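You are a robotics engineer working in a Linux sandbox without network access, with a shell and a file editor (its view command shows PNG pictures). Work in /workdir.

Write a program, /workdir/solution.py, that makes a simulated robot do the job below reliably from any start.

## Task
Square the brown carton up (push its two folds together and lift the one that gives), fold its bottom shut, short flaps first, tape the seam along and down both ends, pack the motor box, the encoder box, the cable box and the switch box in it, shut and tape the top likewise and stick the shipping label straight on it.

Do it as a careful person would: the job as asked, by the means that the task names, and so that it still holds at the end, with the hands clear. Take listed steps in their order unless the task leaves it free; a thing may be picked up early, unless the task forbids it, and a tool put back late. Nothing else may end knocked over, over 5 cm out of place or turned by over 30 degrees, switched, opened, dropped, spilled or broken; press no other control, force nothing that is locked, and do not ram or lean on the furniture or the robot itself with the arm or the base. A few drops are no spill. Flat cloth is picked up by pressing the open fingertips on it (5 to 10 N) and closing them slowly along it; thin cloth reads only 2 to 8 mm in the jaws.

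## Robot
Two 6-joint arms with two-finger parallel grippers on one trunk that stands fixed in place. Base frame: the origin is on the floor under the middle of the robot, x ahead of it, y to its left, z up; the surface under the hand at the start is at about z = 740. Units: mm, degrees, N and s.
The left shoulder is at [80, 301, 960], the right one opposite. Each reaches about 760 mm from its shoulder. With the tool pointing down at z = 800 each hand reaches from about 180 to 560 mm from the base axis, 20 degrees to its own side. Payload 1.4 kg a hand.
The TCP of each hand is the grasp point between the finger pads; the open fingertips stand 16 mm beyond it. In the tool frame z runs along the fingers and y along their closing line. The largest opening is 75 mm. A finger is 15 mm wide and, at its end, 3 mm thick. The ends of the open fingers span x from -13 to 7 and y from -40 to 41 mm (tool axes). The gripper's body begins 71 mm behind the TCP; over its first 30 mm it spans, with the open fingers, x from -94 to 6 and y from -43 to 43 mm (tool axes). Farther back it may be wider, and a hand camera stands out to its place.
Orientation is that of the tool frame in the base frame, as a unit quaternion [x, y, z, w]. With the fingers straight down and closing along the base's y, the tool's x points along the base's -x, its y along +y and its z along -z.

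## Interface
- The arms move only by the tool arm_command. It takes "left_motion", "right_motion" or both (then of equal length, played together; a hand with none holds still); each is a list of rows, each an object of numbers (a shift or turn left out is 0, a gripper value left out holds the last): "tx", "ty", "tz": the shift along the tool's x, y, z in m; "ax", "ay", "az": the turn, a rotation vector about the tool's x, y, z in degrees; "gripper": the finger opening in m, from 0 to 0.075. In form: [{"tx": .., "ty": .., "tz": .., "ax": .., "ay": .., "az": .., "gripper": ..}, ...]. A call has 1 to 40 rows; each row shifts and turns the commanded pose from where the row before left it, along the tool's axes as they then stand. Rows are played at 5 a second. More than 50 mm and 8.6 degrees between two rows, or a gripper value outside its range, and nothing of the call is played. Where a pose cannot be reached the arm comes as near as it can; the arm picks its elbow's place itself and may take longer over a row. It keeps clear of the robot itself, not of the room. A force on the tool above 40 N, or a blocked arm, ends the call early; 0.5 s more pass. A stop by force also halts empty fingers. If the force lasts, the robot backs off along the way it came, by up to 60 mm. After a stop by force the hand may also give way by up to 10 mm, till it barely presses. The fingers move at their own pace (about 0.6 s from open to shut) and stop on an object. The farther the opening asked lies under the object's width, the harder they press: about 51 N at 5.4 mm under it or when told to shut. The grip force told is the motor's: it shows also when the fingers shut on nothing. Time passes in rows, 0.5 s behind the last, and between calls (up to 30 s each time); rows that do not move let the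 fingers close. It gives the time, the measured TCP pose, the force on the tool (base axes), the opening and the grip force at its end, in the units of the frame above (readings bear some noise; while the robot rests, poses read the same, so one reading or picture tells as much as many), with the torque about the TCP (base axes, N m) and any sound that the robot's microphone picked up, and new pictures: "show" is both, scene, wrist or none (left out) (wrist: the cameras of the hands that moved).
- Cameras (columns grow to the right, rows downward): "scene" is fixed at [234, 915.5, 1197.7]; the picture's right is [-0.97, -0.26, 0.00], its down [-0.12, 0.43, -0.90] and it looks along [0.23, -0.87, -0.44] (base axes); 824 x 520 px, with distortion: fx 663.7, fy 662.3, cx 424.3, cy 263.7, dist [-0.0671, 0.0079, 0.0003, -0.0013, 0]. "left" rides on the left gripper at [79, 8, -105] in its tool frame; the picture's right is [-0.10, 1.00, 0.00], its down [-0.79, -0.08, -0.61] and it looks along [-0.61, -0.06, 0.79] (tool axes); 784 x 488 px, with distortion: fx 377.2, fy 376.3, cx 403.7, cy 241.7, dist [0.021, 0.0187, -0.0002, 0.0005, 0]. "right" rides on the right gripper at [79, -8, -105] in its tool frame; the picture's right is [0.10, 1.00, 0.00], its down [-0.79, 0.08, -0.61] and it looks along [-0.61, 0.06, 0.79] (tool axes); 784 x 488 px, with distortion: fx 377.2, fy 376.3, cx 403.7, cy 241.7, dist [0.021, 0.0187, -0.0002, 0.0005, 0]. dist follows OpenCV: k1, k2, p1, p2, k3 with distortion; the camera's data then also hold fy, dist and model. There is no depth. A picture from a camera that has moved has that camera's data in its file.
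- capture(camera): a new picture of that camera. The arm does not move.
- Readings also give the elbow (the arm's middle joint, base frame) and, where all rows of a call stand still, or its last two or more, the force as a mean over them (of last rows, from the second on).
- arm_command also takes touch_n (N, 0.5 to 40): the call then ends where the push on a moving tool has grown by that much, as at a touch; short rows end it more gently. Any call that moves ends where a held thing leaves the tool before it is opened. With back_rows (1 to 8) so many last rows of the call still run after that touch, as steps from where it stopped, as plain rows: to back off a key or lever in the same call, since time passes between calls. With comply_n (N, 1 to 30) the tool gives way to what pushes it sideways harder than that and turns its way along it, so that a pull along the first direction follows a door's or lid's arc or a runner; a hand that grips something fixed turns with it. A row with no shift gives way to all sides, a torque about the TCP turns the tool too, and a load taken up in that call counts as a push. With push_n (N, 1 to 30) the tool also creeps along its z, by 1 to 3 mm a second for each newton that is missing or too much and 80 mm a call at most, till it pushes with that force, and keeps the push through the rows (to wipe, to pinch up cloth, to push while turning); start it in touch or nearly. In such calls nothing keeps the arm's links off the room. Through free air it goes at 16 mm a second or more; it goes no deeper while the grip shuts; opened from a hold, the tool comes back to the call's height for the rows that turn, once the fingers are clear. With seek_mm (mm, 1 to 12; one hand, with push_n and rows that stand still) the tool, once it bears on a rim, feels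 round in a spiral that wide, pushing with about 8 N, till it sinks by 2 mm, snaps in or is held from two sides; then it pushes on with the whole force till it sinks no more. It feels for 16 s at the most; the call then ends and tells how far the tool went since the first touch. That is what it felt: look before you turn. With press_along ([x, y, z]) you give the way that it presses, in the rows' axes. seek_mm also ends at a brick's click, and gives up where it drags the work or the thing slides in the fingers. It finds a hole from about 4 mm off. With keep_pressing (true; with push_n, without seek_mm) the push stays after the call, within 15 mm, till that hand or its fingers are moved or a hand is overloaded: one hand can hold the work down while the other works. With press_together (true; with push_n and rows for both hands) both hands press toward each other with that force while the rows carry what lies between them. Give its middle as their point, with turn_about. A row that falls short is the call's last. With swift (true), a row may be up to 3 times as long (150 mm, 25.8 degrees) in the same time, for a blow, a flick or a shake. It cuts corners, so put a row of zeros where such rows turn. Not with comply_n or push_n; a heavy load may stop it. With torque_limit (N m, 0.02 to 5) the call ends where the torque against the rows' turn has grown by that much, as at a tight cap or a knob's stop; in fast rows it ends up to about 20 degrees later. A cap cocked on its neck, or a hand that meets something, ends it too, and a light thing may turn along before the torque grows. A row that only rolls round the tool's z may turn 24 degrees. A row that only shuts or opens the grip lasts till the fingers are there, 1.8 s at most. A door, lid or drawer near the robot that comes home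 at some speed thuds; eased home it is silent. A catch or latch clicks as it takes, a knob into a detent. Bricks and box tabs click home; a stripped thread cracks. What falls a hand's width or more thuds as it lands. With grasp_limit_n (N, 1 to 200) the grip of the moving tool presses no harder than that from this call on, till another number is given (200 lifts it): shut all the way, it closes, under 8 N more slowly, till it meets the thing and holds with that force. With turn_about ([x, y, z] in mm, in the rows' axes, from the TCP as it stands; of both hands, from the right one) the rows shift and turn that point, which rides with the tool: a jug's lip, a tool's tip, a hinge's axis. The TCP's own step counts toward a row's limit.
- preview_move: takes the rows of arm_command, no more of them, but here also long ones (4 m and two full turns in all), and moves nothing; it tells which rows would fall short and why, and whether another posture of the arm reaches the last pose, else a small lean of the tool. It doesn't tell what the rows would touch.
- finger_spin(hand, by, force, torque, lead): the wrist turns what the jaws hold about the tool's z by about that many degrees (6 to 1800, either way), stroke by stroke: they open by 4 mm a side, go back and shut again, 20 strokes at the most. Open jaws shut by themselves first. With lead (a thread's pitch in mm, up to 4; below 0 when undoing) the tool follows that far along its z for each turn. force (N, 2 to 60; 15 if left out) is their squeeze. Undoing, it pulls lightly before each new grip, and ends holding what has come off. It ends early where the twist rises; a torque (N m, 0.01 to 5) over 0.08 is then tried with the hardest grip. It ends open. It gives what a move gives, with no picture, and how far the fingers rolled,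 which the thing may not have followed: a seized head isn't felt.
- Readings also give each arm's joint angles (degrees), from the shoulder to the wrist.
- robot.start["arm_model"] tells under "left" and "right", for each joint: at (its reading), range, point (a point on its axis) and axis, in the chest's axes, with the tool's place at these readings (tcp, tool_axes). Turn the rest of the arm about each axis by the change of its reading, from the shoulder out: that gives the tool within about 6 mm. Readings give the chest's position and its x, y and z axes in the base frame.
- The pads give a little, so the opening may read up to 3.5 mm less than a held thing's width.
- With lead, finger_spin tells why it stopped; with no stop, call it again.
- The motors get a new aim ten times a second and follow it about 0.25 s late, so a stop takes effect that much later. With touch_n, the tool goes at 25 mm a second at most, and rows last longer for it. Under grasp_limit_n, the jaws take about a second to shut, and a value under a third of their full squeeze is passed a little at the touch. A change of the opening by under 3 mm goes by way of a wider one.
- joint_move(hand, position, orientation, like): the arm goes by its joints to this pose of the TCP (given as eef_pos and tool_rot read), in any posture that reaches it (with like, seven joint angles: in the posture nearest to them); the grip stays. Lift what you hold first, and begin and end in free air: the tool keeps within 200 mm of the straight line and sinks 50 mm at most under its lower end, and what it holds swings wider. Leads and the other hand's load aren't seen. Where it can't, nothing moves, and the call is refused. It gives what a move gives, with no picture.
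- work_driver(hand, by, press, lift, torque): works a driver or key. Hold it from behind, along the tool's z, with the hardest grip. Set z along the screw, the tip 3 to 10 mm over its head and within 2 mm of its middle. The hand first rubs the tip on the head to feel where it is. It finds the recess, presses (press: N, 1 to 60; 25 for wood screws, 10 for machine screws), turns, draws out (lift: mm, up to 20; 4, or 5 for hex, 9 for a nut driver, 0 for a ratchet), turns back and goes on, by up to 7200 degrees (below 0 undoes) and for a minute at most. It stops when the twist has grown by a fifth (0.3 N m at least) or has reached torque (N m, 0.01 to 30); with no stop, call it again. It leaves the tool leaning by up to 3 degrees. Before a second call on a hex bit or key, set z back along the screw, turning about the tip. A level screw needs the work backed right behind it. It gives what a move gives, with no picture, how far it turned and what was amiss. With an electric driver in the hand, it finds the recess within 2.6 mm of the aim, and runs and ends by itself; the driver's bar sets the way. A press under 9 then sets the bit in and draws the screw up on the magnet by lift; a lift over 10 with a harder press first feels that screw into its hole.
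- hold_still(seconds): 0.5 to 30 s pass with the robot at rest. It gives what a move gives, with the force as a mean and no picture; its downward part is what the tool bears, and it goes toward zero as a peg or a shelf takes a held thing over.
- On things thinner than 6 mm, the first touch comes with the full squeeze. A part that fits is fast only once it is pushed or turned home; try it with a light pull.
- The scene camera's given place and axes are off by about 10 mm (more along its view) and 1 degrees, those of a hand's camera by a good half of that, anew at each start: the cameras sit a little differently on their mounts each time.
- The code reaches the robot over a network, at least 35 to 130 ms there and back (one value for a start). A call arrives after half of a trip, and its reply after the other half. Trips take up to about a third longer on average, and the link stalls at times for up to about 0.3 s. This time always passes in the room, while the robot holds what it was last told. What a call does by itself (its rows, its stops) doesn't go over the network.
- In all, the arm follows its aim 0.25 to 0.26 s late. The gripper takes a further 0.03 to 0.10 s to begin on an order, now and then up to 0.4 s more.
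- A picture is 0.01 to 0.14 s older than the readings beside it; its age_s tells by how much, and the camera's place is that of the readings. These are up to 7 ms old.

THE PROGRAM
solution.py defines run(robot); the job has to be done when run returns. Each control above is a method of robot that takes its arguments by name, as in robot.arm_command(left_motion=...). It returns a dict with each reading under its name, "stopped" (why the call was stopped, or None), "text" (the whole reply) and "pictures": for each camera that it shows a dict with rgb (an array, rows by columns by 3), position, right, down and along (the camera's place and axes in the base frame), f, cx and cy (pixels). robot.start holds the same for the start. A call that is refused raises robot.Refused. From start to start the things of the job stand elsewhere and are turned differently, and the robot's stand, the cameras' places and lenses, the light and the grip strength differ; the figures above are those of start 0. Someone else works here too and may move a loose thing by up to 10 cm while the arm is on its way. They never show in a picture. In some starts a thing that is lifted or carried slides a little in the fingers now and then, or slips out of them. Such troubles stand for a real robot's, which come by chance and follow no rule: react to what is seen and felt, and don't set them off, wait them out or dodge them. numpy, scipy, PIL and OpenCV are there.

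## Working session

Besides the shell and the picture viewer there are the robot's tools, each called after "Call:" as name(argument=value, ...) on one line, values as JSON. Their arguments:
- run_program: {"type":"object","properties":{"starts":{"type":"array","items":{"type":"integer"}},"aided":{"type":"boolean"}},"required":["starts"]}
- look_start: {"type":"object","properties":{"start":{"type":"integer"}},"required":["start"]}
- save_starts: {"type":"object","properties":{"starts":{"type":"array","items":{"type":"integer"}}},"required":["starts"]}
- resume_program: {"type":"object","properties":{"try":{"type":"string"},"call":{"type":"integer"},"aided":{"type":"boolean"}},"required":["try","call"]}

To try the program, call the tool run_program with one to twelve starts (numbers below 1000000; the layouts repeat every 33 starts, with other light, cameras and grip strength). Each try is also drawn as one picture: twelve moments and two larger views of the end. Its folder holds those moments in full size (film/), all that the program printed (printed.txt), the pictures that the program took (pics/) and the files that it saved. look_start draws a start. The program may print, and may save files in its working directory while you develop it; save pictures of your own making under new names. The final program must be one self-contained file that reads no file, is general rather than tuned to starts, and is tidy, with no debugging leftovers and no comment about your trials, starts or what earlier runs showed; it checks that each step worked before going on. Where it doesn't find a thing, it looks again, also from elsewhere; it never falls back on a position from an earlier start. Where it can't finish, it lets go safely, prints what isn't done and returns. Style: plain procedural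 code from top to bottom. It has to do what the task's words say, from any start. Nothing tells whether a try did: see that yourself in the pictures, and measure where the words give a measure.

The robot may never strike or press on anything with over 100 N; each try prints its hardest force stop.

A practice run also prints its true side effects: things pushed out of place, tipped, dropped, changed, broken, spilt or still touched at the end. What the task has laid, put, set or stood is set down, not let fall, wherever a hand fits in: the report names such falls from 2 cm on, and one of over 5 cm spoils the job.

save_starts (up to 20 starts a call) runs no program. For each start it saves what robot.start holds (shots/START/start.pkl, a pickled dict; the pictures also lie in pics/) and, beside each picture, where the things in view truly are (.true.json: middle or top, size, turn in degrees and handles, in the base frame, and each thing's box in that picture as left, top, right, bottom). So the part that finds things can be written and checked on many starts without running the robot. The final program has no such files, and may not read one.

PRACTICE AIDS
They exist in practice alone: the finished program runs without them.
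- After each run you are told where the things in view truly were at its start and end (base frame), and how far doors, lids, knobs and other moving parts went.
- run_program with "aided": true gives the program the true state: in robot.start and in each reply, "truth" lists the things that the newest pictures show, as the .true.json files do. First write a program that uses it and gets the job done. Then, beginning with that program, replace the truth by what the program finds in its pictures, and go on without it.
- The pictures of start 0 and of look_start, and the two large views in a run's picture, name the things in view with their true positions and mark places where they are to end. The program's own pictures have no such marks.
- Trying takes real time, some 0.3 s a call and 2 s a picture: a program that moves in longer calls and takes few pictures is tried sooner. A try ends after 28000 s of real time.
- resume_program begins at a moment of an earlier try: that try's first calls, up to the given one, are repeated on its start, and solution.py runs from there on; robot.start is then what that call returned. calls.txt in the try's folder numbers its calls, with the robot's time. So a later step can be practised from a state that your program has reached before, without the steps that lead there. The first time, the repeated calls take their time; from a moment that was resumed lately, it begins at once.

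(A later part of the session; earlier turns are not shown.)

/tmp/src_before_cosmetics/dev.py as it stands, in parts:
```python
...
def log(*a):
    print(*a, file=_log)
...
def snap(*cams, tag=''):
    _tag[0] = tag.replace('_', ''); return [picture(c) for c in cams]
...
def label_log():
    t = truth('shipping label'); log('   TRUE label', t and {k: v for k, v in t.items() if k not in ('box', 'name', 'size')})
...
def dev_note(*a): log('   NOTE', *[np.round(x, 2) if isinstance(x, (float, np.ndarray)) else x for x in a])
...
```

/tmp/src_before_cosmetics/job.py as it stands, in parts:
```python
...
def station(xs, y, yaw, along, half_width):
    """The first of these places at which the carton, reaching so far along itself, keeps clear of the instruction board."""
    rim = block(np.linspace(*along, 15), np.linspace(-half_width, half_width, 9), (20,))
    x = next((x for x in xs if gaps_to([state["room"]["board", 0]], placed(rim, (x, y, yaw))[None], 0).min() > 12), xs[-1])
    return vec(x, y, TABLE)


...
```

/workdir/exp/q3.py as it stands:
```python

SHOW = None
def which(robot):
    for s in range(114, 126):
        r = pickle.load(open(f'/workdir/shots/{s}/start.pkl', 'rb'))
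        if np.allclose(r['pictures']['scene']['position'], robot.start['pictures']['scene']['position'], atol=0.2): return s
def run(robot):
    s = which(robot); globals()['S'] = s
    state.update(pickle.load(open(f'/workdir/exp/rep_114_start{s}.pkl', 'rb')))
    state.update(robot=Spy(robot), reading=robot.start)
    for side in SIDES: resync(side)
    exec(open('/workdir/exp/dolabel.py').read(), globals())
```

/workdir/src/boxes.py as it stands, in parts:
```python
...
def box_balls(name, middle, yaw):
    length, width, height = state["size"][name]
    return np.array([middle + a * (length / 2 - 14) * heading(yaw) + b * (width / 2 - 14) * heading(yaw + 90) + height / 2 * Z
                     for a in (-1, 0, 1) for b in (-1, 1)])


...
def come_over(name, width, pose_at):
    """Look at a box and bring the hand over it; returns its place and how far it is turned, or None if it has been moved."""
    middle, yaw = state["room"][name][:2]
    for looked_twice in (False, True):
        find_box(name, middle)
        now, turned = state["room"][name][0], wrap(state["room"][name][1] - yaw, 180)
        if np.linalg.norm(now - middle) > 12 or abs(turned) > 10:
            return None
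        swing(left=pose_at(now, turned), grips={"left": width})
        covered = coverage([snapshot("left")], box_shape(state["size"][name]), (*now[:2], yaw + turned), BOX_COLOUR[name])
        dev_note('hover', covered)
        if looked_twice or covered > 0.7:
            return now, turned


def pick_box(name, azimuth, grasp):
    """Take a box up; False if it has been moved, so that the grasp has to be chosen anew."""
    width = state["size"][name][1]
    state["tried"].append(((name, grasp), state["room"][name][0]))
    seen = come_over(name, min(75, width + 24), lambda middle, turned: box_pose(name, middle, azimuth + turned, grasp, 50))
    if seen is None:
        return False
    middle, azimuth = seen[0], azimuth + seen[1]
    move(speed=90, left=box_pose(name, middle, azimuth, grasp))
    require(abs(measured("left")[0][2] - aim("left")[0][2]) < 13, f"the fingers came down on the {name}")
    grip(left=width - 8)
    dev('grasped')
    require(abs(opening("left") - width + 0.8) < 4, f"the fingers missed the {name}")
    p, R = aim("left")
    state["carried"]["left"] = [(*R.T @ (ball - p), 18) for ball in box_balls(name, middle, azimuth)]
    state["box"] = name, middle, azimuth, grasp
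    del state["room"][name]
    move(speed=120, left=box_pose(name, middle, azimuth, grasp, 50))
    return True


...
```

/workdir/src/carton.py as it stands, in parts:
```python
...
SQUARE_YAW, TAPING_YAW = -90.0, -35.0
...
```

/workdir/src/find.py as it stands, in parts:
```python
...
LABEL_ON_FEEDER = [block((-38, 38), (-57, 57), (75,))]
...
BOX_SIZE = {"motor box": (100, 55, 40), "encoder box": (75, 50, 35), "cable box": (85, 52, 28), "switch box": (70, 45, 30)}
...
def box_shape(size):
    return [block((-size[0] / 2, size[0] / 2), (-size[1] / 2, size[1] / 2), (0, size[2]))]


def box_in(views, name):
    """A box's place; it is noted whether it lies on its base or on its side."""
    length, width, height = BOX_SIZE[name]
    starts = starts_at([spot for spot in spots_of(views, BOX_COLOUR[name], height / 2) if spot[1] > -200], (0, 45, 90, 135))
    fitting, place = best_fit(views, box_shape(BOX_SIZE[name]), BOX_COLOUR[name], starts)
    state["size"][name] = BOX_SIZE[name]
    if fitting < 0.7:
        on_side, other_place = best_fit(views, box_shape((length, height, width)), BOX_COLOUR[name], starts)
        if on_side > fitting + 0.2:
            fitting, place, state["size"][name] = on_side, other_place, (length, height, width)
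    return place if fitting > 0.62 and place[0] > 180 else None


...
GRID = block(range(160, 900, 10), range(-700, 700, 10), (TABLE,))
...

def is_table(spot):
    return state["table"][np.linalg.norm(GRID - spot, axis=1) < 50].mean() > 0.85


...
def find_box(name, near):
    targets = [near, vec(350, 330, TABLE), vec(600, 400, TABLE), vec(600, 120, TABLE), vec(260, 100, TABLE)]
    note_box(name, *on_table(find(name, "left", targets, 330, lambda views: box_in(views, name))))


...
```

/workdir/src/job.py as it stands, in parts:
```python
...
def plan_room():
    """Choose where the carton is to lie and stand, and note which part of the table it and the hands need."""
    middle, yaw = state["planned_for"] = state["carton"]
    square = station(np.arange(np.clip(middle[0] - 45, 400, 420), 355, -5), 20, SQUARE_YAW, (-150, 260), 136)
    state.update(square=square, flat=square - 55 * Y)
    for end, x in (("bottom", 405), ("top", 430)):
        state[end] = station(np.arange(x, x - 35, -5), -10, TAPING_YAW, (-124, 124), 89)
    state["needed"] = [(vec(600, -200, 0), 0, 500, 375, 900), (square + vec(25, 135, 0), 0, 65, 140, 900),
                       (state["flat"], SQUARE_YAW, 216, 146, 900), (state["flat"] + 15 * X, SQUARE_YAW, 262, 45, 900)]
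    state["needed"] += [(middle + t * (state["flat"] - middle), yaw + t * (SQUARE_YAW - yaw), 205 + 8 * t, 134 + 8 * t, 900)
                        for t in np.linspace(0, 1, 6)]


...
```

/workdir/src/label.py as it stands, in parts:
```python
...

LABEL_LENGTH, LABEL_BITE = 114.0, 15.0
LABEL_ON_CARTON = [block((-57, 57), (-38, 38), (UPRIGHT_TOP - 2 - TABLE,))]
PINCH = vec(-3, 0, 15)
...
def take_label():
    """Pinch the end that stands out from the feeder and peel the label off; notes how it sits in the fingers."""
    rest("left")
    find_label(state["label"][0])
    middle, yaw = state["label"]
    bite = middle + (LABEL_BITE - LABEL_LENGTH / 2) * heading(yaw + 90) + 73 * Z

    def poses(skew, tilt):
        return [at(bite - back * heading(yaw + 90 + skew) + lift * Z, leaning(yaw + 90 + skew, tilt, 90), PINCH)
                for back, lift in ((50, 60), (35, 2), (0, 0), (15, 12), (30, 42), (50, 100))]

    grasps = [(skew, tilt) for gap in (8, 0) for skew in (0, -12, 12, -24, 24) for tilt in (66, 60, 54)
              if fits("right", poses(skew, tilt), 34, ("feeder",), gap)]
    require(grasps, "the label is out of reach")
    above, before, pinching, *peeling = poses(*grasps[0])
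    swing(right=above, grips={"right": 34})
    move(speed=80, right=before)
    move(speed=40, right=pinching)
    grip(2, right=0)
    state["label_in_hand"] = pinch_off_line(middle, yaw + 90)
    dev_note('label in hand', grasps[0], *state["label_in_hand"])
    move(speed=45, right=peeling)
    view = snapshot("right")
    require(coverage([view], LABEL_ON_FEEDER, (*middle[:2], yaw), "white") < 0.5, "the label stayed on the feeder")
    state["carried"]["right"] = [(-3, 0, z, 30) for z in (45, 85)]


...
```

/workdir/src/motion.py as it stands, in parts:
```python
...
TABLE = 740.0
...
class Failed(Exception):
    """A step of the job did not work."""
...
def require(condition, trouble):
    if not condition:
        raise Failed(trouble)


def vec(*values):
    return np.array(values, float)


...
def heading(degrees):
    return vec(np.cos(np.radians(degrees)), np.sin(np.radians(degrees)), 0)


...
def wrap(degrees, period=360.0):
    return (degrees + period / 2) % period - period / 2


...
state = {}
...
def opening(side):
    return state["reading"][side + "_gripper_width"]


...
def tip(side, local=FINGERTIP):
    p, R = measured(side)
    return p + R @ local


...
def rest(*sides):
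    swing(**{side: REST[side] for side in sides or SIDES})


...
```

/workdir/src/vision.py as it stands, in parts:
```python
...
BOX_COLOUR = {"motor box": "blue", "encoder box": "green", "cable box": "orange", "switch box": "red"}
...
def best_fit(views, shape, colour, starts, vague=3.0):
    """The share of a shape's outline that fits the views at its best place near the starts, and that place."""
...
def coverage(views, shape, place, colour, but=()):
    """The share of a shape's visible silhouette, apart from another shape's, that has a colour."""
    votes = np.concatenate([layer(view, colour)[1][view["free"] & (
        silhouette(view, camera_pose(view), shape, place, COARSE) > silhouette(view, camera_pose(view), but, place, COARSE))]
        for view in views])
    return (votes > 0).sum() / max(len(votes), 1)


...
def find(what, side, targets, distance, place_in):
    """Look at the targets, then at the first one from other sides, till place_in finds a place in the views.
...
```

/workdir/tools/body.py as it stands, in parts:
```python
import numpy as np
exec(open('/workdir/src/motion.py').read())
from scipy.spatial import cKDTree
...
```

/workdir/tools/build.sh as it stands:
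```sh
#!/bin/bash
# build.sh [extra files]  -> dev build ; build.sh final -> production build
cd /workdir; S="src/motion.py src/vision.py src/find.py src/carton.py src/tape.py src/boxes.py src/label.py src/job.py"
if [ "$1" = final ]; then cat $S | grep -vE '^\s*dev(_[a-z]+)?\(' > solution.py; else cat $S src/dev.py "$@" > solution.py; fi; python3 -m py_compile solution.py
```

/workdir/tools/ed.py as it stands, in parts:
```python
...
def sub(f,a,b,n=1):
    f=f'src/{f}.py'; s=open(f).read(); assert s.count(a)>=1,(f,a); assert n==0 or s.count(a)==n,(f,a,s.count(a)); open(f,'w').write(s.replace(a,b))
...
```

```bash
cd /workdir && cat src/tape.py; sed -n 1,134p src/dev.py | grep -n "def label_log" -A14
```

```text
# ---------------------------------------------------------------- tape gun
# The gun's own frame has its origin in the middle of the handle, x toward the roller and z up as it lies.

GUN_GRASP = vec(45, 0, -9)
TOOL_IN_GUN = turn(Y, -12) @ np.diag([1.0, -1.0, -1.0])
ROLLER = TOOL_IN_GUN.T @ (vec(235, -33.5, 0) - GUN_GRASP)
GUN_WEIGHT = (4.2 * Z, TOOL_IN_GUN.T @ (vec(110, 5, -3) - GUN_GRASP))
GUN_PARTS = np.array([(x, 0, 0, 18) for x in (-45, -15, 75, 195)] + [(230, -28, z, 18) for z in (-14, 14)]
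                     + [(133 + x, 25.5 + y, 0, 32) for x in (-20, 20) for y in (-20, 20)])
GUN_BALLS = [(*TOOL_IN_GUN.T @ (part[:3] - GUN_GRASP), part[3]) for part in GUN_PARTS]
GUN_BLOCKS, ROLL, HANDLE_WIDTH = ("roll", "handle", "roller"), vec(133, 25.5, 0), 21.8


def over_handle(handle, yaw, height):
    """The pose for shifting the gun; it leans as the gun's first place calls for."""
    return handle + 16 * heading(yaw) + height * Z, leaning(yaw, np.interp(state["gun_at_first"][0][0], (250, 430), (-12, 12)))


def lying_gun_pose(handle, yaw, lift=0.0):
    frame = turn(Z, yaw)
    return handle + (29 + lift) * Z + frame @ GUN_GRASP, frame @ TOOL_IN_GUN


def gun_path(goal, goal_yaw):
    """Places of the gun on its way to another one, turning about its roll."""
    handle, yaw = state["gun"]
    start, end = handle + turn(Z, yaw) @ ROLL, goal + turn(Z, goal_yaw) @ ROLL
    return [(start + t * (end - start) - turn(Z, yaw + t * (goal_yaw - yaw)) @ ROLL, yaw + t * (goal_yaw - yaw))
            for t in np.linspace(0, 1, 6)]


def gun_points(handle, yaw):
    return (handle + 29 * Z + GUN_PARTS[:, :3] @ turn(Z, yaw).T)[None]


def gun_is_ready(handle, yaw):
    """Whether the gun, lying so, is out of the carton's way and can be taken up for taping."""
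    roll = handle + turn(Z, yaw) @ ROLL
    return (roll[1] < -325 and gaps_to(state["needed"][1:], gun_points(handle, yaw), GUN_PARTS[:, 3]).min() > 0
            and fits("right", [lying_gun_pose(handle, yaw, lift) for lift in (0, 110, 170)], 60, GUN_BLOCKS, -4))


def gun_parking():
    """A place near the gun's own at which it is ready."""
    handle, yaw = state["gun"]
    roll = handle + turn(Z, yaw) @ ROLL
    options = [(abs(angle - 54) + np.hypot(dx, dy) / 3, angle, dx, dy) for angle in range(42, 71, 4)
               for dx in range(-100, 101, 20) for dy in (0, -15, -30, -50, -70)]
    least = min(room_gaps(gun_points(handle, yaw), GUN_PARTS[:, 3], ("table", *GUN_BLOCKS)).min() - 1, 10)
    for _, angle, dx, dy in sorted(options):
        spot = vec(roll[0] + dx, min(roll[1], -338) + dy, TABLE)
        goal = spot - turn(Z, angle) @ ROLL
        safe = spot[1] > state["table_edge"] + 55 and spot[0] > state["gun_at_first"][0][0] + 25
        if (safe and all(gun_is_ready(goal + 8 * way * Y, angle + 3 * way) for way in (-1, 1))
                and all(room_gaps(gun_points(*place), GUN_PARTS[:, 3], ("table", *GUN_BLOCKS)).min() > least
                        and fits("right", [over_handle(*place, height) for height in (26, 130)], 66, GUN_BLOCKS, -4)
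                        for place in gun_path(goal, angle))):
            return goal, angle
    raise Failed("there is no room for the tape gun")


def grasp_gun(hover, near, at_handle):
    swing(right=hover, grips={"right": 64})
    require_still_there(["right"], GUN_RED, "gun red", *state["gun"], "tape gun")
    move(speed=120, right=[near, at_handle])
    state["gun_touched"] = True
    grip(right=0)
    dev_note('gun width', opening("right"))
    state["gun_held"] = abs(opening("right") - HANDLE_WIDTH) < 3
    if not state["gun_held"]:
        grip(right=64)
        raise Failed("the fingers missed the tape gun's handle")


def shift_gun(goal, goal_yaw):
    """Move and turn the gun as it lies on the table."""
    path = gun_path(goal, goal_yaw)
    grasp_gun(*(over_handle(*path[0], height) for height in (130, 45, 26)))
    try:
        state["load"]["right"] = (4.2 * Z, vec(-100, 0, 0))
        move(speed=110, spin=33, right=[over_handle(*place, 34) for place in path] + [over_handle(*path[-1], 28)])
        note_gun(goal, goal_yaw)
    finally:
        state["load"]["right"], state["gun_held"] = None, False
        move(right=(vec(*aim("right")[0][:2], TABLE + 26), aim("right")[1]))
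        grip(right=64)
    move(right=over_handle(*path[-1], 130))


def take_gun():
    grasp_gun(*(lying_gun_pose(*state["gun"], lift) for lift in (110, 20, -2)))
    state["load"]["right"], state["carried"]["right"] = GUN_WEIGHT, GUN_BALLS
    for name in GUN_BLOCKS:
        del state["room"][name]
    move(speed=120, right=lying_gun_pose(*state["gun"], 170))
    require(holds_gun(), "the tape gun slipped out of the fingers")


def holds_gun():
    """Whether the gun is still in the hand; if it has slipped out, that is noted."""
    if state["gun_held"] and opening("right") < HANDLE_WIDTH - 6:
        state["gun_held"], state["carried"]["right"], state["load"]["right"] = False, [], None
        note_gun(*state["gun"])
    return state["gun_held"]


def lay_gun_down():
    handle, yaw = state["gun"]
    swing(right=lying_gun_pose(handle, yaw, 170))
    move(speed=120, right=lying_gun_pose(handle, yaw, 16))
    move(speed=40, right=lying_gun_pose(handle, yaw, -1))
    state["load"]["right"] = None
    move(right=lying_gun_pose(handle, yaw, -2))
    try:
        grip(right=60)
    finally:
        state["carried"]["right"], state["gun_held"] = [], False
        note_gun(handle, yaw)
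    move(right=lying_gun_pose(handle, yaw, 110))


def roller_pose(middle, yaw, top, along, height, lean, forward=0.0, down=0.0):
    """The gun upright over the seam, its roller so far along it from the middle and above the top, pushing.

    A push also drives the roller toward the robot, which is made up for."""
    t, a = -heading(yaw), np.radians(lean)
    x, y = -np.cos(a) * Z - np.sin(a) * t, np.sin(a) * Z - np.cos(a) * t
    R = np.column_stack([x, y, cross(x, y)]) @ TOOL_IN_GUN
    drift = max(0.3 * forward, -0.8 * forward) + 0.7 * max(down, 0)
    spot = middle + along * t + (top + height - TABLE) * Z + drift * heading(yaw + 90)
    return pressing("right", at(spot, R, ROLLER), forward * t - down * Z, ROLLER)


def lay_tape(middle, yaw, top):
    """Roll one strip up the right wall, along the seam and down the left wall, while the left hand holds the flaps.

    The tape takes hold only near the seam, so if the gun sits askew in the fingers, the roller tries to either side.
    Returns the stretches on which no tape was heard to run off the roll."""
    (u, v), bare = axes_of(yaw), []

    def roll(*points, speed=50, stretch=None):
        state["heard"] = ""
        move(speed=speed, right=[roller_pose(middle + askew * v, yaw, top, *point) for point in points])
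        if stretch and "rip" not in state["heard"]:
            bare.append(stretch)
        spot = tip("right", ROLLER)
        dev_roll(points[-1], middle, yaw, top)
        return (middle - spot) @ u, spot[2] - top

    def steady(push=0.0, lift=0.0, aside=0.0):
        spot = middle + (top + 2 + lift - TABLE) * Z - 30 * u + (28 + aside) * v
        return pressing("left", at(spot, leaning(-90, 55, -42)), -push * (Z + 0.2 * u))

    swing(right=roller_pose(middle, yaw, top, -185, 40, 0))
    for askew in (0, -19, 17, -36):
        _, height = roll((-170, -62, 0), speed=130)
        wall, _ = roll((-136, -124 - height, 0, 7), speed=70)
        _, height = roll((wall, -30, 0, 7, -0.5))
        if "rip" in state["heard"]:
            break
        roll((wall - 12, -34, 0), speed=100)
    else:
        raise Failed("the tape does not take hold")
    roll((wall, -39 - height, 0, 7, -0.5), stretch="the right end")
    dev('tape_up')
    along, _ = roll((wall - 4, -5, 0), (wall - 4, 22, 2), (wall + 13, 24, 4), speed=80)
    roll((2 * (wall + 12) - along, 12, 4, 0, 9))
    dev('tape_over')
    roll((-28, 12, 9, 0, 9), speed=60, stretch="the right half of the seam")
    dev('tape_half')
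    off = far_flap_pose(middle, yaw, top, 90, along=-60, gap=2)
    move(speed=100, left=[off, shifted(off, 20 * Z - 20 * u)])
    move(left=steady(lift=30, aside=75), grips={"left": 0})
    along, height = roll((40, 12, 25, 0, 9), (95, 12, 38, 0, 9), speed=70, stretch="the left half of the seam")
    level = height - 8
    move(left=steady(lift=18))
    move(speed=60, left=steady(20))
    roll((95 + wall + 245 - along, 12, 42, 0, 9))
    dev('tape_edge')
    round_edge = ((248, 14), (261, 22), (279, 17), (279, -15))
    _, height = roll(*((wall + along, level + height, 44) for along, height in round_edge), speed=80)
    roll((wall + 272, 2 * level - 32 - height, 47, -8))
    dev('tape_wall')
    roll((wall + 272, level - 65, 46, -8), stretch="the left end")
    dev('tape_end')
    roll((wall + 274, -58, 45), (165, -54, 38), (195, -42, 29), (228, -22, 19), speed=100)
    dev('tape_cut')
    move(left=[steady(), steady(lift=40, aside=40)])
    return bare
65:def label_log():
66-    t = truth('shipping label'); log('   TRUE label', t and {k: v for k, v in t.items() if k not in ('box', 'name', 'size')})
67-def dev_label(place):
68-    log('   LABEL', place, 'carton', state['carton']); label_log()
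69-def dev_note(*a): log('   NOTE', *[np.round(x, 2) if isinstance(x, (float, np.ndarray)) else x for x in a])
70-def dev_fit(what, place, spread, fitting, n):
71-    log('   FIT', what, np.round(place, 1), 'sd', np.round(spread[:3], 2), f'share {fitting:.2f} views {n}')
72-def dev_roll(point, m, yaw, top):
73-    u, v = axes_of(yaw); r = tip('right', ROLLER) - m
74-    log('      ROLL', np.array(point), f's {-r@u:.0f} z {r[2]+TABLE-top:.0f} v {r@v:.0f}')
75-def dev_edge(ys, score):
76-    k = np.argmax(score); far = abs(np.arange(len(score)) - k) > 7; state['edge_score'] = (ys[k + 1], score[k], ys[1 + np.argmax(score * far)], (score * far).max()); log('   EDGE', state['edge_score'])
77-def dev_gun():
78-    g = truth('red tape gun'); log('   GUN', state['gun'][0][:2], round(state['gun'][1], 1), 'true', g and (g['handles'][0], g['yaw'], g['tilt']))
79-def dev_carton(views):
```

```bash
cd /workdir && cp -r src /tmp/src_ctx21 && cat tools/ed.py && python3 - <<'EOF'
exec(open('/workdir/tools/ed.py').read())
J='/workdir/src/job.py'; L='/workdir/src/label.py'; F='/workdir/src/find.py'; B='/workdir/src/boxes.py'; M='/workdir/src/motion.py'
def rep(f,a,b):
    s=open(f).read(); assert s.count(a)==1,(f,a,s.count(a)); open(f,'w').write(s.replace(a,b))
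rep(J,'''    """Choose where the carton is to lie and stand, and note which part of the table it and the hands need."""
    middle, yaw = state["planned_for"] = state["carton"]
    square = station(np.arange(np.clip(middle[0] - 45, 400, 420), 355, -5), 20, SQUARE_YAW, (-150, 260), 136)
    state.update(square=square, flat=square - 55 * Y)
    for end, x in (("bottom", 405), ("top", 430)):
''','''    """Choose where the carton is to lie and stand, and note which part of the table it and the hands need.

    It keeps back from the table's near edge, on which the flaps that it stands on would catch."""
    middle, yaw = state["planned_for"] = state["carton"]
    inside = np.clip(near_edge() + 112, 400, 442)
    square = station(np.arange(max(min(middle[0] - 45, 420), inside), 355, -5), 20, SQUARE_YAW, (-150, 260), 136)
    state.update(square=square, flat=vec(min(square[0], 420), square[1] - 55, TABLE))
    for end, x in (("bottom", max(405, inside - 22)), ("top", 430)):
''')
rep(F,'''def is_table(spot):''','''def near_edge():
    """How far ahead of the robot the table begins."""
    top = GRID[state["table"]]
    return np.percentile([top[top[:, 1] == y, 0].min(initial=400) for y in range(-350, 450, 10)], 75)


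def is_table(spot):''')
rep(F,'''    """A box's place; it is noted whether it lies on its base or on its side."""
    length, width, height = BOX_SIZE[name]
''','''    """A box's place; it is noted if it has rolled onto another face."""
    length, width, height = state["size"].setdefault(name, BOX_SIZE[name])
''')
rep(F,'''    fitting, place = best_fit(views, box_shape(BOX_SIZE[name]), BOX_COLOUR[name], starts)
    state["size"][name] = BOX_SIZE[name]
    if fitting < 0.7:
        on_side, other_place = best_fit(views, box_shape((length, height, width)), BOX_COLOUR[name], starts)
        if on_side > fitting + 0.2:
            fitting, place, state["size"][name] = on_side, other_place, (length, height, width)
''','''    fitting, place = best_fit(views, box_shape((length, width, height)), BOX_COLOUR[name], starts)
    if fitting < 0.8:
        rolled, other_place = best_fit(views, box_shape((length, height, width)), BOX_COLOUR[name], starts)
        if rolled > fitting + 0.2:
            fitting, place, state["size"][name] = rolled, other_place, (length, height, width)
''')
rep(B,'''    width = state["size"][name][1]
    state["tried"].append(((name, grasp), state["room"][name][0]))
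    seen = come_over(name, min(75, width + 24), lambda''','''    length, width, height = state["size"][name]
    state["tried"].append(((name, grasp), state["room"][name][0]))
    seen = come_over(name, width + 24, lambda''')
rep(B,'''    require(abs(opening("left") - width + 0.8) < 4, f"the fingers missed the {name}")
''','''    if abs(opening("left") - width + 0.8) > 4:
        grip(left=min(width, height) - 8)
        if abs(opening("left") - height + 0.8) < 4:
            state["size"][name] = length, height, width
        grip(left=width + 24)
        raise Failed(f"the fingers do not feel the {name} as it seems to lie")
''')
rep(B,'''    seen = come_over(name, width + 24, lambda''','''    seen = come_over(name, min(75, width + 24), lambda''')
rep(B,'''    middle, yaw = state["room"][name][:2]
    for looked_twice in (False, True):
        find_box(name, middle)
        now, turned = state["room"][name][0], wrap(state["room"][name][1] - yaw, 180)
        if np.linalg.norm(now - middle) > 12 or abs(turned) > 10:
''','''    (middle, yaw), size = state["room"][name][:2], state["size"][name]
    for looked_twice in (False, True):
        find_box(name, middle)
        now, turned = state["room"][name][0], wrap(state["room"][name][1] - yaw, 180)
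        if np.linalg.norm(now - middle) > 12 or abs(turned) > 10 or state["size"][name] != size:
''')
rep(B,'box_shape(state["size"][name]), (*now[:2], yaw + turned)','box_shape(size), (*now[:2], yaw + turned)')
rep(L,'LABEL_LENGTH, LABEL_BITE = 114.0, 15.0','LABEL_LENGTH, LABEL_BITE = 114.0, 20.0')
rep(L,'''    """Pinch the end that stands out from the feeder and peel the label off; notes how it sits in the fingers."""
''','''    """Pinch the end that stands out from the feeder and peel the label off; notes how it sits in the fingers.

    The lower finger lifts that end before the fingers shut, little by little; else they would squeeze the label away."""
''')
rep(L,'((50, 60), (35, 2), (0, 0), (15, 12), (30, 42), (50, 100))]','((55, 60), (40, 2), (0, 0), (0, 15), (15, 25), (30, 45), (55, 100))]')
rep(L,'''    above, before, pinching, *peeling = poses(*grasps[0])
''','''    above, before, under, pinching, *peeling = poses(*grasps[0])
''')
rep(L,'''    move(speed=40, right=pinching)
    grip(2, right=0)
''','''    move(speed=40, right=[under, under, pinching])
    for width in (26, 18, 10, 5, 0):
        grip(right=width)
''')
rep(L,'''    require(coverage([view], LABEL_ON_FEEDER, (*middle[:2], yaw), "white") < 0.5, "the label stayed on the feeder")
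''','''    places = [(*(middle + back * heading(yaw + 90))[:2], yaw) for back in (0, 40, 80)]
    dev_note('feeder', *[coverage([view], LABEL_ON_FEEDER, place, "white") for place in places])
    require(max(coverage([view], LABEL_ON_FEEDER, place, "white") for place in places) < 0.5, "the label stayed on the feeder")
''')
EOF
cat > exp/dolabel.py <<'EOF'
rest()
_move, _grip, _swing = move, grip, swing
def see(tag, pic=True):
    if pic: snap('right', tag=tag); label_log()
    log('   TIP', tag, tip('right', PINCH), 'F', np.round(state['reading']['right_wrist_force']), 'w', opening('right'))
def move(**k): _move(**k); see('move')
def grip(*a, **k): _grip(*a, **k); see('grip', k['right'] == 0)
try: take_label()
except Failed as e: log('FAILED', e)
log('EST', state['label'])
snap('scene', tag='end')
EOF
tools/build.sh exp/q3.py; ls shots | tr '\n' ' '
```

```text
import os; os.chdir('/workdir')
def sub(f,a,b,n=1):
    f=f'src/{f}.py'; s=open(f).read(); assert s.count(a)>=1,(f,a); assert n==0 or s.count(a)==n,(f,a,s.count(a)); open(f,'w').write(s.replace(a,b))
def cut(f,a,b,new=''):
    f=f'src/{f}.py'; s=open(f).read(); i=s.index(a); j=s.index(b,i) if b else len(s); open(f,'w').write(s[:i]+new+s[j:])
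0 1 10 11 114 115 116 117 118 119 12 120 121 122 123 124 125 13 14 15 16 17 18 19 2 20 21 22 23 24 25 26 27 28 29 3 30 31 32 4 5 6 7 8 9 
```

```bash
cd /workdir && python3 - <<'EOF'
exec(open('/workdir/tools/ed.py').read())
sub('label','''    move(speed=40, right=[under, under, pinching])
''','''    move(speed=40, right=under)
    move(speed=40, right=pinching)
''')
EOF
tools/build.sh exp/q3.py
```

```text
(no output)
```

Call:
run_program(starts=[114,115,116,117,118,119,120,121,122,123,124,125], aided=true)

```text
start 114: the program ran to its end; ended at 25 s after 22 calls; force stops 0; side effects: spares label is still touched; picture: runs/120_start114/film.png
truly, at the start (base frame, mm): brown carton middle [417.0, 80.0, 742.0], turned -96.0 degrees; motor box middle [267.0, 330.0, 760.0], turned 105.0 degrees; brown carton inside top [372.0, 84.0, 828.0], turned -96.0 degrees; encoder box middle [370.0, 295.0, 757.0], turned 80.0 degrees; cable box middle [698.0, 312.0, 754.0], turned -172.0 degrees; switch box middle [468.0, 389.0, 755.0], turned 143.0 degrees; shipping label middle [689.0, -316.0, 815.0], turned -117.0 degrees; brown carton back bottom flap middle [307.0, -81.0, 752.0], turned to 0.0 degrees (shut 90.0, open 0.0); brown carton right bottom flap middle [308.0, -116.0, 745.0], turned to -0.0 degrees (shut 90.0, open 0.0); brown carton left bottom flap middle [331.0, 123.0, 749.0], turned to 0.0 degrees (shut 90.0, open 0.0); brown carton front bottom flap middle [323.0, 89.0, 742.0], turned to 0.0 degrees (shut 90.0, open 0.0); brown carton back wall middle [400.0, -90.0, 752.0], turned to 178.0 degrees (shut 90.0, open 0.0); brown carton left wall middle [420.0, 114.0, 749.0], turned to 2.0 degrees (shut 90.0, open 0.0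); brown carton back top flap middle [494.0, -99.0, 752.0], turned to 0.0 degrees (shut 90.0, open 0.0); brown carton left top flap middle [510.0, 106.0, 749.0], turned to 0.0 degrees (shut 90.0, open 0.0); tennis ball middle [281.0, 508.0, 777.0], turned -83.0 degrees
truly, at the end (base frame, mm): brown carton middle [417.0, 80.0, 742.0], turned -96.0 degrees; motor box middle [267.0, 330.0, 760.0], turned 105.0 degrees; brown carton inside top [372.0, 84.0, 828.0], turned -96.0 degrees; encoder box middle [370.0, 295.0, 757.0], turned 80.0 degrees; cable box middle [698.0, 312.0, 754.0], turned -172.0 degrees; switch box middle [468.0, 389.0, 755.0], turned 143.0 degrees; shipping label middle [635.0, -291.0, 887.0], turned -118.0 degrees; label feeder middle [712.0, -328.0, 777.0], turned -117.0 degrees; red tape gun middle [370.0, -309.0, 769.0], turned 16.0 degrees; brown carton back top flap middle [494.0, -99.0, 752.0], turned to 0.0 degrees (shut 90.0, open 0.0); brown carton back wall middle [400.0, -90.0, 752.0], turned to 178.0 degrees (shut 90.0, open 0.0); leaflet middle [733.0, 1.0, 873.0], turned -87.0 degrees; tennis ball middle [281.0, 508.0, 777.0], turned -83.0 degrees; white dish middle [281.0, 508.0, 751.0], turned -83.0 degrees; brown carton left bottom flap middle [331.0, 123.0, 749.0], turned to 0.0 degrees (shut 90.0, open 0.0); brown carton right bottom flap middle [308.0, -116.0, 745.0], turned to -0.0 degrees (shut 90.0, open 0.0)
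truly, parts that move: brown carton back bottom flap turns from 90 (shut) to 0 (open) degrees: 0 at the start, 0 to 0 on the way, 0 at the end; brown carton right bottom flap turns from 90 (shut) to 0 (open) degrees: -0 at the start, -0 to -0 on the way, -0 at the end; brown carton left bottom flap turns from 90 (shut) to 0 (open) degrees: 0 at the start, 0 to 0 on the way, 0 at the end; brown carton front bottom flap turns from 90 (shut) to 0 (open) degrees: 0 at the start, 0 to 0 on the way, 0 at the end; brown carton back wall turns from 90 (shut) to 0 (open) degrees: 178 at the start, 178 to 178 on the way, 178 at the end; brown carton left wall turns from 90 (shut) to 0 (open) degrees: 2 at the start, 2 to 2 on the way, 2 at the end; brown carton back top flap turns from 90 (shut) to 0 (open) degrees: 0 at the start, 0 to 0 on the way, 0 at the end; brown carton left top flap turns from 90 (shut) to 0 (open) degrees: 0 at the start, 0 to 0 on the way, 0 at the end

start 115: the program ran to its end; ended at 7 s after 6 calls; force stops 0; side effects: none; picture: runs/120_start115/film.png
truly, at the start (base frame, mm): brown carton middle [426.0, 119.0, 742.0], turned -84.0 degrees; motor box middle [394.0, 357.0, 760.0], turned 22.0 degrees; brown carton inside top [381.0, 114.0, 828.0], turned -84.0 degrees; encoder box middle [650.0, 477.0, 757.0], turned 119.0 degrees; cable box middle [638.0, 320.0, 754.0], turned -173.0 degrees; switch box middle [751.0, 454.0, 755.0], turned -69.0 degrees; shipping label middle [661.0, -305.0, 815.0], turned -95.0 degrees; brown carton back bottom flap middle [349.0, -60.0, 752.0], turned to 0.0 degrees (shut 90.0, open 0.0); brown carton right bottom flap middle [357.0, -94.0, 745.0], turned to -0.0 degrees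 (shut 90.0, open 0.0); brown carton front bottom flap middle [332.0, 109.0, 742.0], turned to 0.0 degrees (shut 90.0, open 0.0); brown carton back wall middle [443.0, -50.0, 752.0], turned to 178.0 degrees (shut 90.0, open 0.0); brown carton left bottom flap middle [333.0, 145.0, 749.0], turned to 0.0 degrees (shut 90.0, open 0.0); brown carton right wall middle [446.0, -85.0, 745.0], turned to 2.0 degrees (shut 90.0, open 0.0); blue shorts middle [76.0, 693.0, 766.0], its own corners (two of the hem, then the upper outer ends) [[126.0, 678.0, 741.0], [44.0, 648.0, 741.0], [33.0, 705.0, 761.0], [41.0, 724.0, 741.0]], the middle of its top edge [-6.0, 673.0, 759.0], 28% lying open; brown carton left wall middle [422.0, 154.0, 749.0], turned to 2.0 degrees (shut 90.0, open 0.0); tennis ball middle [437.0, 510.0, 777.0], turned -83.0 degrees
truly, at the end (base frame, mm): brown carton middle [426.0, 119.0, 742.0], turned -84.0 degrees; motor box middle [394.0, 357.0, 760.0], turned 22.0 degrees; brown carton inside top [381.0, 114.0, 828.0], turned -84.0 degrees; encoder box middle [650.0, 477.0, 757.0], turned 119.0 degrees; cable box middle [638.0, 320.0, 754.0], turned -173.0 degrees; switch box middle [751.0, 454.0, 755.0], turned -69.0 degrees; shipping label middle [661.0, -305.0, 815.0], turned -95.0 degrees; red tape gun middle [444.0, -306.0, 769.0], turned 10.0 degrees; label feeder middle [687.0, -308.0, 777.0], turned -95.0 degrees; brown carton right top flap middle [536.0, -76.0, 745.0], turned to -0.0 degrees (shut 90.0, open 0.0); brown carton right wall middle [446.0, -85.0, 745.0], turned to 2.0 degrees (shut 90.0, open 0.0); brown carton back top flap middle [536.0, -41.0, 752.0], turned to 0.0 degrees (shut 90.0, open 0.0); brown carton back wall middle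 [443.0, -50.0, 752.0], turned to 178.0 degrees (shut 90.0, open 0.0); brown carton right bottom flap middle [357.0, -94.0, 745.0], turned to -0.0 degrees (shut 90.0, open 0.0); brown carton left bottom flap middle [333.0, 145.0, 749.0], turned to 0.0 degrees (shut 90.0, open 0.0); tennis ball middle [437.0, 510.0, 777.0], turned -83.0 degrees
truly, parts that move: brown carton back bottom flap turns from 90 (shut) to 0 (open) degrees: 0 at the start, 0 to 0 on the way, 0 at the end; brown carton right bottom flap turns from 90 (shut) to 0 (open) degrees: -0 at the start, -0 to -0 on the way, -0 at the end; brown carton front bottom flap turns from 90 (shut) to 0 (open) degrees: 0 at the start, 0 to 0 on the way, 0 at the end; brown carton back wall turns from 90 (shut) to 0 (open) degrees: 178 at the start, 178 to 178 on the way, 178 at the end; brown carton left bottom flap turns from 90 (shut) to 0 (open) degrees: 0 at the start, 0 to 0 on the way, 0 at the end; brown carton right wall turns from 90 (shut) to 0 (open) degrees: 2 at the start, 2 to 2 on the way, 2 at the end; brown carton left wall turns from 90 (shut) to 0 (open) degrees: 2 at the start, 2 to 2 on the way, 2 at the end; brown carton left top flap turns from 90 (shut) to 0 (open) degrees: 0 at the start, 0 to 0 on the way, 0 at the end

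start 116: the program ran to its end; ended at 27 s after 25 calls; force stops 0; side effects: spares label is still touched; picture: runs/120_start116/film.png
truly, at the start (base frame, mm): brown carton middle [270.0, 43.0, 742.0], turned -78.0 degrees; motor box middle [288.0, 220.0, 760.0], turned 5.0 degrees; brown carton inside top [226.0, 34.0, 828.0], turned -78.0 degrees; encoder box middle [421.0, 314.0, 757.0], turned -60.0 degrees; cable box middle [481.0, 41.0, 754.0], turned -8.0 degrees; switch box middle [537.0, 201.0, 755.0], turned 78.0 degrees; shipping label middle [546.0, -375.0, 815.0], turned -71.0 degrees; brown carton back wall middle [304.0, -124.0, 752.0], turned to 178.0 degrees (shut 90.0, open 0.0); brown carton back bottom flap middle [212.0, -143.0, 752.0], turned to 0.0 degrees (shut 90.0, open 0.0); brown carton left wall middle [263.0, 77.0, 749.0], turned to 2.0 degrees (shut 90.0, open 0.0); brown carton front bottom flap middle [178.0, 24.0, 742.0], turned to 0.0 degrees (shut 90.0, open 0.0); brown carton left bottom flap middle [175.0, 59.0, 749.0], turned to 0.0 degrees (shut 90.0, open 0.0); brown carton right wall middle [311.0, -158.0, 745.0], turned to 2.0 degrees (shut 90.0, open 0.0); brown carton back top flap middle [396.0, -105.0, 752.0], turned to 0.0 degrees (shut 90.0, open 0.0); brown carton front top flap middle [362.0, 61.0, 742.0], turned to 0.0 degrees (shut 90.0, open 0.0); brown carton right bottom flap middle [223.0, -176.0, 745.0], turned to -0.0 degrees (shut 90.0, open 0.0)
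truly, at the end (base frame, mm): brown carton middle [270.0, 43.0, 742.0], turned -78.0 degrees; motor box middle [288.0, 220.0, 760.0], turned 5.0 degrees; brown carton inside top [226.0, 34.0, 828.0], turned -78.0 degrees; encoder box middle [421.0, 314.0, 757.0], turned -60.0 degrees; cable box middle [481.0, 41.0, 754.0], turned -8.0 degrees; switch box middle [537.0, 201.0, 755.0], turned 78.0 degrees; shipping label middle [496.0, -416.0, 877.0], turned -65.0 degrees; label feeder middle [571.0, -366.0, 777.0], turned -71.0 degrees; red tape gun middle [304.0, -402.0, 769.0], turned 17.0 degrees; tennis ball middle [279.0, 375.0, 777.0], turned -99.0 degrees; white dish middle [279.0, 375.0, 751.0], turned -99.0 degrees; brown carton right top flap middle [399.0, -140.0, 745.0], turned to -0.0 degrees (shut 90.0, open 0.0); brown carton right wall middle [311.0, -158.0, 745.0], turned to 2.0 degrees (shut 90.0, open 0.0); brown carton back top flap middle [396.0, -105.0, 752.0], turned to 0.0 degrees (shut 90.0, open 0.0); brown carton left top flap middle [351.0, 95.0, 749.0], turned to 0.0 degrees (shut 90.0, open 0.0); brown carton back wall middle [304.0, -124.0, 752.0], turned to 178.0 degrees (shut 90.0, open 0.0)
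truly, parts that move: brown carton back wall turns from 90 (shut) to 0 (open) degrees: 178 at the start, 178 to 178 on the way, 178 at the end; brown carton back bottom flap turns from 90 (shut) to 0 (open) degrees: 0 at the start, 0 to 0 on the way, 0 at the end; brown carton left wall turns from 90 (shut) to 0 (open) degrees: 2 at the start, 2 to 2 on the way, 2 at the end; brown carton front bottom flap turns from 90 (shut) to 0 (open) degrees: 0 at the start, 0 to 0 on the way, 0 at the end; brown carton left bottom flap turns from 90 (shut) to 0 (open) degrees: 0 at the start, 0 to 0 on the way, 0 at the end; brown carton right wall turns from 90 (shut) to 0 (open) degrees: 2 at the start, 2 to 2 on the way, 2 at the end; brown carton back top flap turns from 90 (shut) to 0 (open) degrees: 0 at the start, 0 to 0 on the way, 0 at the end; brown carton front top flap turns from 90 (shut) to 0 (open) degrees: 0 at the start, 0 to 0 on the way, 0 at the end

start 117: the program ran to its end; ended at 25 s after 22 calls; force stops 0; side effects: spares label is still touched; picture: runs/120_start117/film.png
truly, at the start (base frame, mm): brown carton middle [361.0, -2.0, 742.0], turned -60.0 degrees; motor box middle [443.0, 234.0, 760.0], turned -151.0 degrees; brown carton inside top [323.0, -24.0, 828.0], turned -60.0 degrees; encoder box middle [590.0, 137.0, 757.0], turned 171.0 degrees; cable box middle [601.0, 227.0, 754.0], turned -19.0 degrees; switch box middle [641.0, 449.0, 755.0], turned -29.0 degrees; shipping label middle [660.0, -328.0, 815.0], turned -120.0 degrees; brown carton back bottom flap middle [364.0, -196.0, 752.0], turned to 0.0 degrees (shut 90.0, open 0.0); brown carton front bottom flap middle [280.0, -49.0, 742.0], turned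 to 0.0 degrees (shut 90.0, open 0.0); brown carton left bottom flap middle [266.0, -16.0, 749.0], turned to 0.0 degrees (shut 90.0, open 0.0); brown carton back wall middle [446.0, -150.0, 752.0], turned to 178.0 degrees (shut 90.0, open 0.0); brown carton right bottom flap middle [385.0, -225.0, 745.0], turned to -0.0 degrees (shut 90.0, open 0.0); brown carton left wall middle [344.0, 28.0, 749.0], turned to 2.0 degrees (shut 90.0, open 0.0); tennis ball middle [461.0, 443.0, 777.0], turned -79.0 degrees; brown carton back top flap middle [527.0, -104.0, 752.0], turned to 0.0 degrees (shut 90.0, open 0.0); brown carton front top flap middle [443.0, 44.0, 742.0], turned to 0.0 degrees (shut 90.0, open 0.0)
truly, at the end (base frame, mm): brown carton middle [361.0, -2.0, 742.0], turned -60.0 degrees; motor box middle [443.0, 234.0, 760.0], turned -151.0 degrees; brown carton inside top [323.0, -24.0, 828.0], turned -60.0 degrees; encoder box middle [590.0, 137.0, 757.0], turned 171.0 degrees; cable box middle [601.0, 227.0, 754.0], turned -19.0 degrees; switch box middle [641.0, 449.0, 755.0], turned -29.0 degrees; shipping label middle [610.0, -302.0, 887.0], turned -121.0 degrees; label feeder middle [683.0, -342.0, 777.0], turned -120.0 degrees; red tape gun middle [414.0, -372.0, 769.0], turned 14.0 degrees; brown carton right top flap middle [541.0, -136.0, 745.0], turned to -0.0 degrees (shut 90.0, open 0.0); brown carton back wall middle [446.0, -150.0, 752.0], turned to 178.0 degrees (shut 90.0, open 0.0); brown carton back top flap middle [527.0, -104.0, 752.0], turned to 0.0 degrees (shut 90.0, open 0.0); brown carton right bottom flap middle [385.0, -225.0, 745.0], turned to -0.0 degrees (shut 90.0, open 0.0); brown carton back bottom flap middle [364.0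, -196.0, 752.0], turned to 0.0 degrees (shut 90.0, open 0.0); tennis ball middle [461.0, 443.0, 777.0], turned -79.0 degrees; white dish middle [461.0, 443.0, 751.0], turned -79.0 degrees
truly, parts that move: brown carton back bottom flap turns from 90 (shut) to 0 (open) degrees: 0 at the start, 0 to 0 on the way, 0 at the end; brown carton front bottom flap turns from 90 (shut) to 0 (open) degrees: 0 at the start, 0 to 0 on the way, 0 at the end; brown carton left bottom flap turns from 90 (shut) to 0 (open) degrees: 0 at the start, 0 to 0 on the way, 0 at the end; brown carton back wall turns from 90 (shut) to 0 (open) degrees: 178 at the start, 178 to 178 on the way, 178 at the end; brown carton right bottom flap turns from 90 (shut) to 0 (open) degrees: -0 at the start, -0 to -0 on the way, -0 at the end; brown carton left wall turns from 90 (shut) to 0 (open) degrees: 2 at the start, 2 to 2 on the way, 2 at the end; brown carton back top flap turns from 90 (shut) to 0 (open) degrees: 0 at the start, 0 to 0 on the way, 0 at the end; brown carton front top flap turns from 90 (shut) to 0 (open) degrees: 0 at the start, 0 to 0 on the way, 0 at the end

start 118: the program ran to its end; ended at 23 s after 22 calls; force stops 0; side effects: spares label is still touched; picture: runs/120_start118/film.png
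truly, at the start (base frame, mm): brown carton middle [358.0, 5.0, 742.0], turned -90.0 degrees; motor box middle [221.0, 200.0, 760.0], turned -45.0 degrees; brown carton inside top [313.0, 5.0, 828.0], turned -90.0 degrees; encoder box middle [467.0, 250.0, 757.0], turned 100.0 degrees; cable box middle [523.0, 363.0, 754.0], turned -163.0 degrees; switch box middle [254.0, 326.0, 755.0], turned -60.0 degrees; shipping label middle [629.0, -349.0, 815.0], turned -78.0 degrees; brown carton back wall middle [357.0, -165.0, 752.0], turned to 178.0 degrees (shut 90.0, open 0.0); brown carton back bottom flap middle [264.0, -164.0, 752.0], turned to 0.0 degrees (shut 90.0, open 0.0); brown carton right wall middle [357.0, -200.0, 745.0], turned to 2.0 degrees (shut 90.0, open 0.0); brown carton right bottom flap middle [267.0, -199.0, 745.0], turned to -0.0 degrees (shut 90.0, open 0.0); brown carton front bottom flap middle [264.0, 6.0, 742.0], turned to 0.0 degrees (shut 90.0, open 0.0); brown carton back top flap middle [451.0, -165.0, 752.0], turned to 0.0 degrees (shut 90.0, open 0.0); brown carton left wall middle [358.0, 41.0, 749.0], turned to 2.0 degrees (shut 90.0, open 0.0); brown carton left bottom flap middle [268.0, 41.0, 749.0], turned to 0.0 degrees (shut 90.0, open 0.0); brown carton front top flap middle [452.0, 5.0, 742.0], turned to 0.0 degrees (shut 90.0, open 0.0)
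truly, at the end (base frame, mm): brown carton middle [358.0, 5.0, 742.0], turned -90.0 degrees; motor box middle [221.0, 200.0, 760.0], turned -45.0 degrees; brown carton inside top [313.0, 5.0, 828.0], turned -90.0 degrees; encoder box middle [467.0, 250.0, 757.0], turned 100.0 degrees; cable box middle [523.0, 363.0, 754.0], turned -163.0 degrees; switch box middle [254.0, 326.0, 755.0], turned -60.0 degrees; shipping label middle [565.0, -361.0, 880.0], turned -78.0 degrees; label feeder middle [654.0, -343.0, 777.0], turned -78.0 degrees; red tape gun middle [362.0, -362.0, 769.0], turned 0.0 degrees; brown carton back top flap middle [451.0, -165.0, 752.0], turned to 0.0 degrees (shut 90.0, open 0.0); brown carton right wall middle [357.0, -200.0, 745.0], turned to 2.0 degrees (shut 90.0, open 0.0); tennis ball middle [293.0, 484.0, 777.0], turned -115.0 degrees; brown carton back wall middle [357.0, -165.0, 752.0], turned to 178.0 degrees (shut 90.0, open 0.0); white dish middle [293.0, 484.0, 751.0], turned -115.0 degrees; brown carton right bottom flap middle [267.0, -199.0, 745.0], turned to -0.0 degrees (shut 90.0, open 0.0); brown carton back bottom flap middle [264.0, -164.0, 752.0], turned to 0.0 degrees (shut 90.0, open 0.0)
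truly, parts that move: brown carton back wall turns from 90 (shut) to 0 (open) degrees: 178 at the start, 178 to 178 on the way, 178 at the end; brown carton back bottom flap turns from 90 (shut) to 0 (open) degrees: 0 at the start, 0 to 0 on the way, 0 at the end; brown carton right wall turns from 90 (shut) to 0 (open) degrees: 2 at the start, 2 to 2 on the way, 2 at the end; brown carton right bottom flap turns from 90 (shut) to 0 (open) degrees: -0 at the start, -0 to -0 on the way, -0 at the end; brown carton front bottom flap turns from 90 (shut) to 0 (open) degrees: 0 at the start, 0 to 0 on the way, 0 at the end; brown carton back top flap turns from 90 (shut) to 0 (open) degrees: 0 at the start, 0 to 0 on the way, 0 at the end; brown carton left wall turns from 90 (shut) to 0 (open) degrees: 2 at the start, 2 to 2 on the way, 2 at the end; brown carton left bottom flap turns from 90 (shut) to 0 (open) degrees: 0 at the start, 0 to 0 on the way, 0 at the end

start 119: the program ran to its end; ended at 20 s after 17 calls; force stops 0; side effects: spares label is still touched; picture: runs/120_start119/film.png
truly, at the start (base frame, mm): brown carton middle [487.0, 9.0, 742.0], turned -81.0 degrees; motor box middle [364.0, 247.0, 760.0], turned 96.0 degrees; brown carton inside top [443.0, 2.0, 828.0], turned -81.0 degrees; encoder box middle [668.0, 386.0, 757.0], turned -119.0 degrees; cable box middle [640.0, 262.0, 754.0], turned -174.0 degrees; switch box middle [460.0, 190.0, 755.0], turned 19.0 degrees; shipping label middle [739.0, -400.0, 815.0], turned -112.0 degrees; brown carton back bottom flap middle [420.0, -174.0, 752.0], turned to 0.0 degrees (shut 90.0, open 0.0); blue shorts middle [126.0, 593.0, 766.0], its own corners (two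 of the hem, then the upper outer ends) [[176.0, 578.0, 741.0], [94.0, 547.0, 741.0], [83.0, 605.0, 761.0], [91.0, 624.0, 741.0]], the middle of its top edge [44.0, 573.0, 759.0], 28% lying open; brown carton right bottom flap middle [429.0, -208.0, 745.0], turned to -0.0 degrees (shut 90.0, open 0.0); brown carton front bottom flap middle [394.0, -6.0, 742.0], turned to 0.0 degrees (shut 90.0, open 0.0); brown carton left bottom flap middle [392.0, 30.0, 749.0], turned to 0.0 degrees (shut 90.0, open 0.0); tennis ball middle [492.0, 500.0, 777.0], turned -117.0 degrees; brown carton back wall middle [512.0, -159.0, 752.0], turned to 178.0 degrees (shut 90.0, open 0.0); white dish middle [492.0, 500.0, 751.0], turned -117.0 degrees; brown carton right wall middle [518.0, -194.0, 745.0], turned to 2.0 degrees (shut 90.0, open 0.0)
truly, at the end (base frame, mm): brown carton middle [487.0, 9.0, 742.0], turned -81.0 degrees; motor box middle [364.0, 247.0, 760.0], turned 96.0 degrees; brown carton inside top [443.0, 2.0, 828.0], turned -81.0 degrees; encoder box middle [668.0, 386.0, 757.0], turned -119.0 degrees; cable box middle [640.0, 262.0, 754.0], turned -174.0 degrees; switch box middle [460.0, 190.0, 755.0], turned 19.0 degrees; shipping label middle [741.0, -404.0, 823.0], turned -119.0 degrees; label feeder middle [763.0, -410.0, 777.0], turned -112.0 degrees; red tape gun middle [509.0, -411.0, 769.0], turned 8.0 degrees; brown carton right top flap middle [607.0, -180.0, 745.0], turned to -0.0 degrees (shut 90.0, open 0.0); brown carton back top flap middle [605.0, -145.0, 752.0], turned to 0.0 degrees (shut 90.0, open 0.0); brown carton right wall middle [518.0, -194.0, 745.0], turned to 2.0 degrees (shut 90.0, open 0.0); brown carton back wall middle [512.0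, -159.0, 752.0], turned to 178.0 degrees (shut 90.0, open 0.0); brown carton right bottom flap middle [429.0, -208.0, 745.0], turned to -0.0 degrees (shut 90.0, open 0.0); brown carton back bottom flap middle [420.0, -174.0, 752.0], turned to 0.0 degrees (shut 90.0, open 0.0); tennis ball middle [492.0, 500.0, 777.0], turned -117.0 degrees
truly, parts that move: brown carton back bottom flap turns from 90 (shut) to 0 (open) degrees: 0 at the start, 0 to 0 on the way, 0 at the end; brown carton right bottom flap turns from 90 (shut) to 0 (open) degrees: -0 at the start, -0 to -0 on the way, -0 at the end; brown carton front bottom flap turns from 90 (shut) to 0 (open) degrees: 0 at the start, 0 to 0 on the way, 0 at the end; brown carton left bottom flap turns from 90 (shut) to 0 (open) degrees: 0 at the start, 0 to 0 on the way, 0 at the end; brown carton back wall turns from 90 (shut) to 0 (open) degrees: 178 at the start, 178 to 178 on the way, 178 at the end; brown carton right wall turns from 90 (shut) to 0 (open) degrees: 2 at the start, 2 to 2 on the way, 2 at the end; brown carton right top flap turns from 90 (shut) to 0 (open) degrees: -0 at the start, -0 to -0 on the way, -0 at the end; brown carton back top flap turns from 90 (shut) to 0 (open) degrees: 0 at the start, 0 to 0 on the way, 0 at the end

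start 120: the program ran to its end; ended at 25 s after 25 calls; force stops 0; side effects: spares label is still touched; picture: runs/120_start120/film.png
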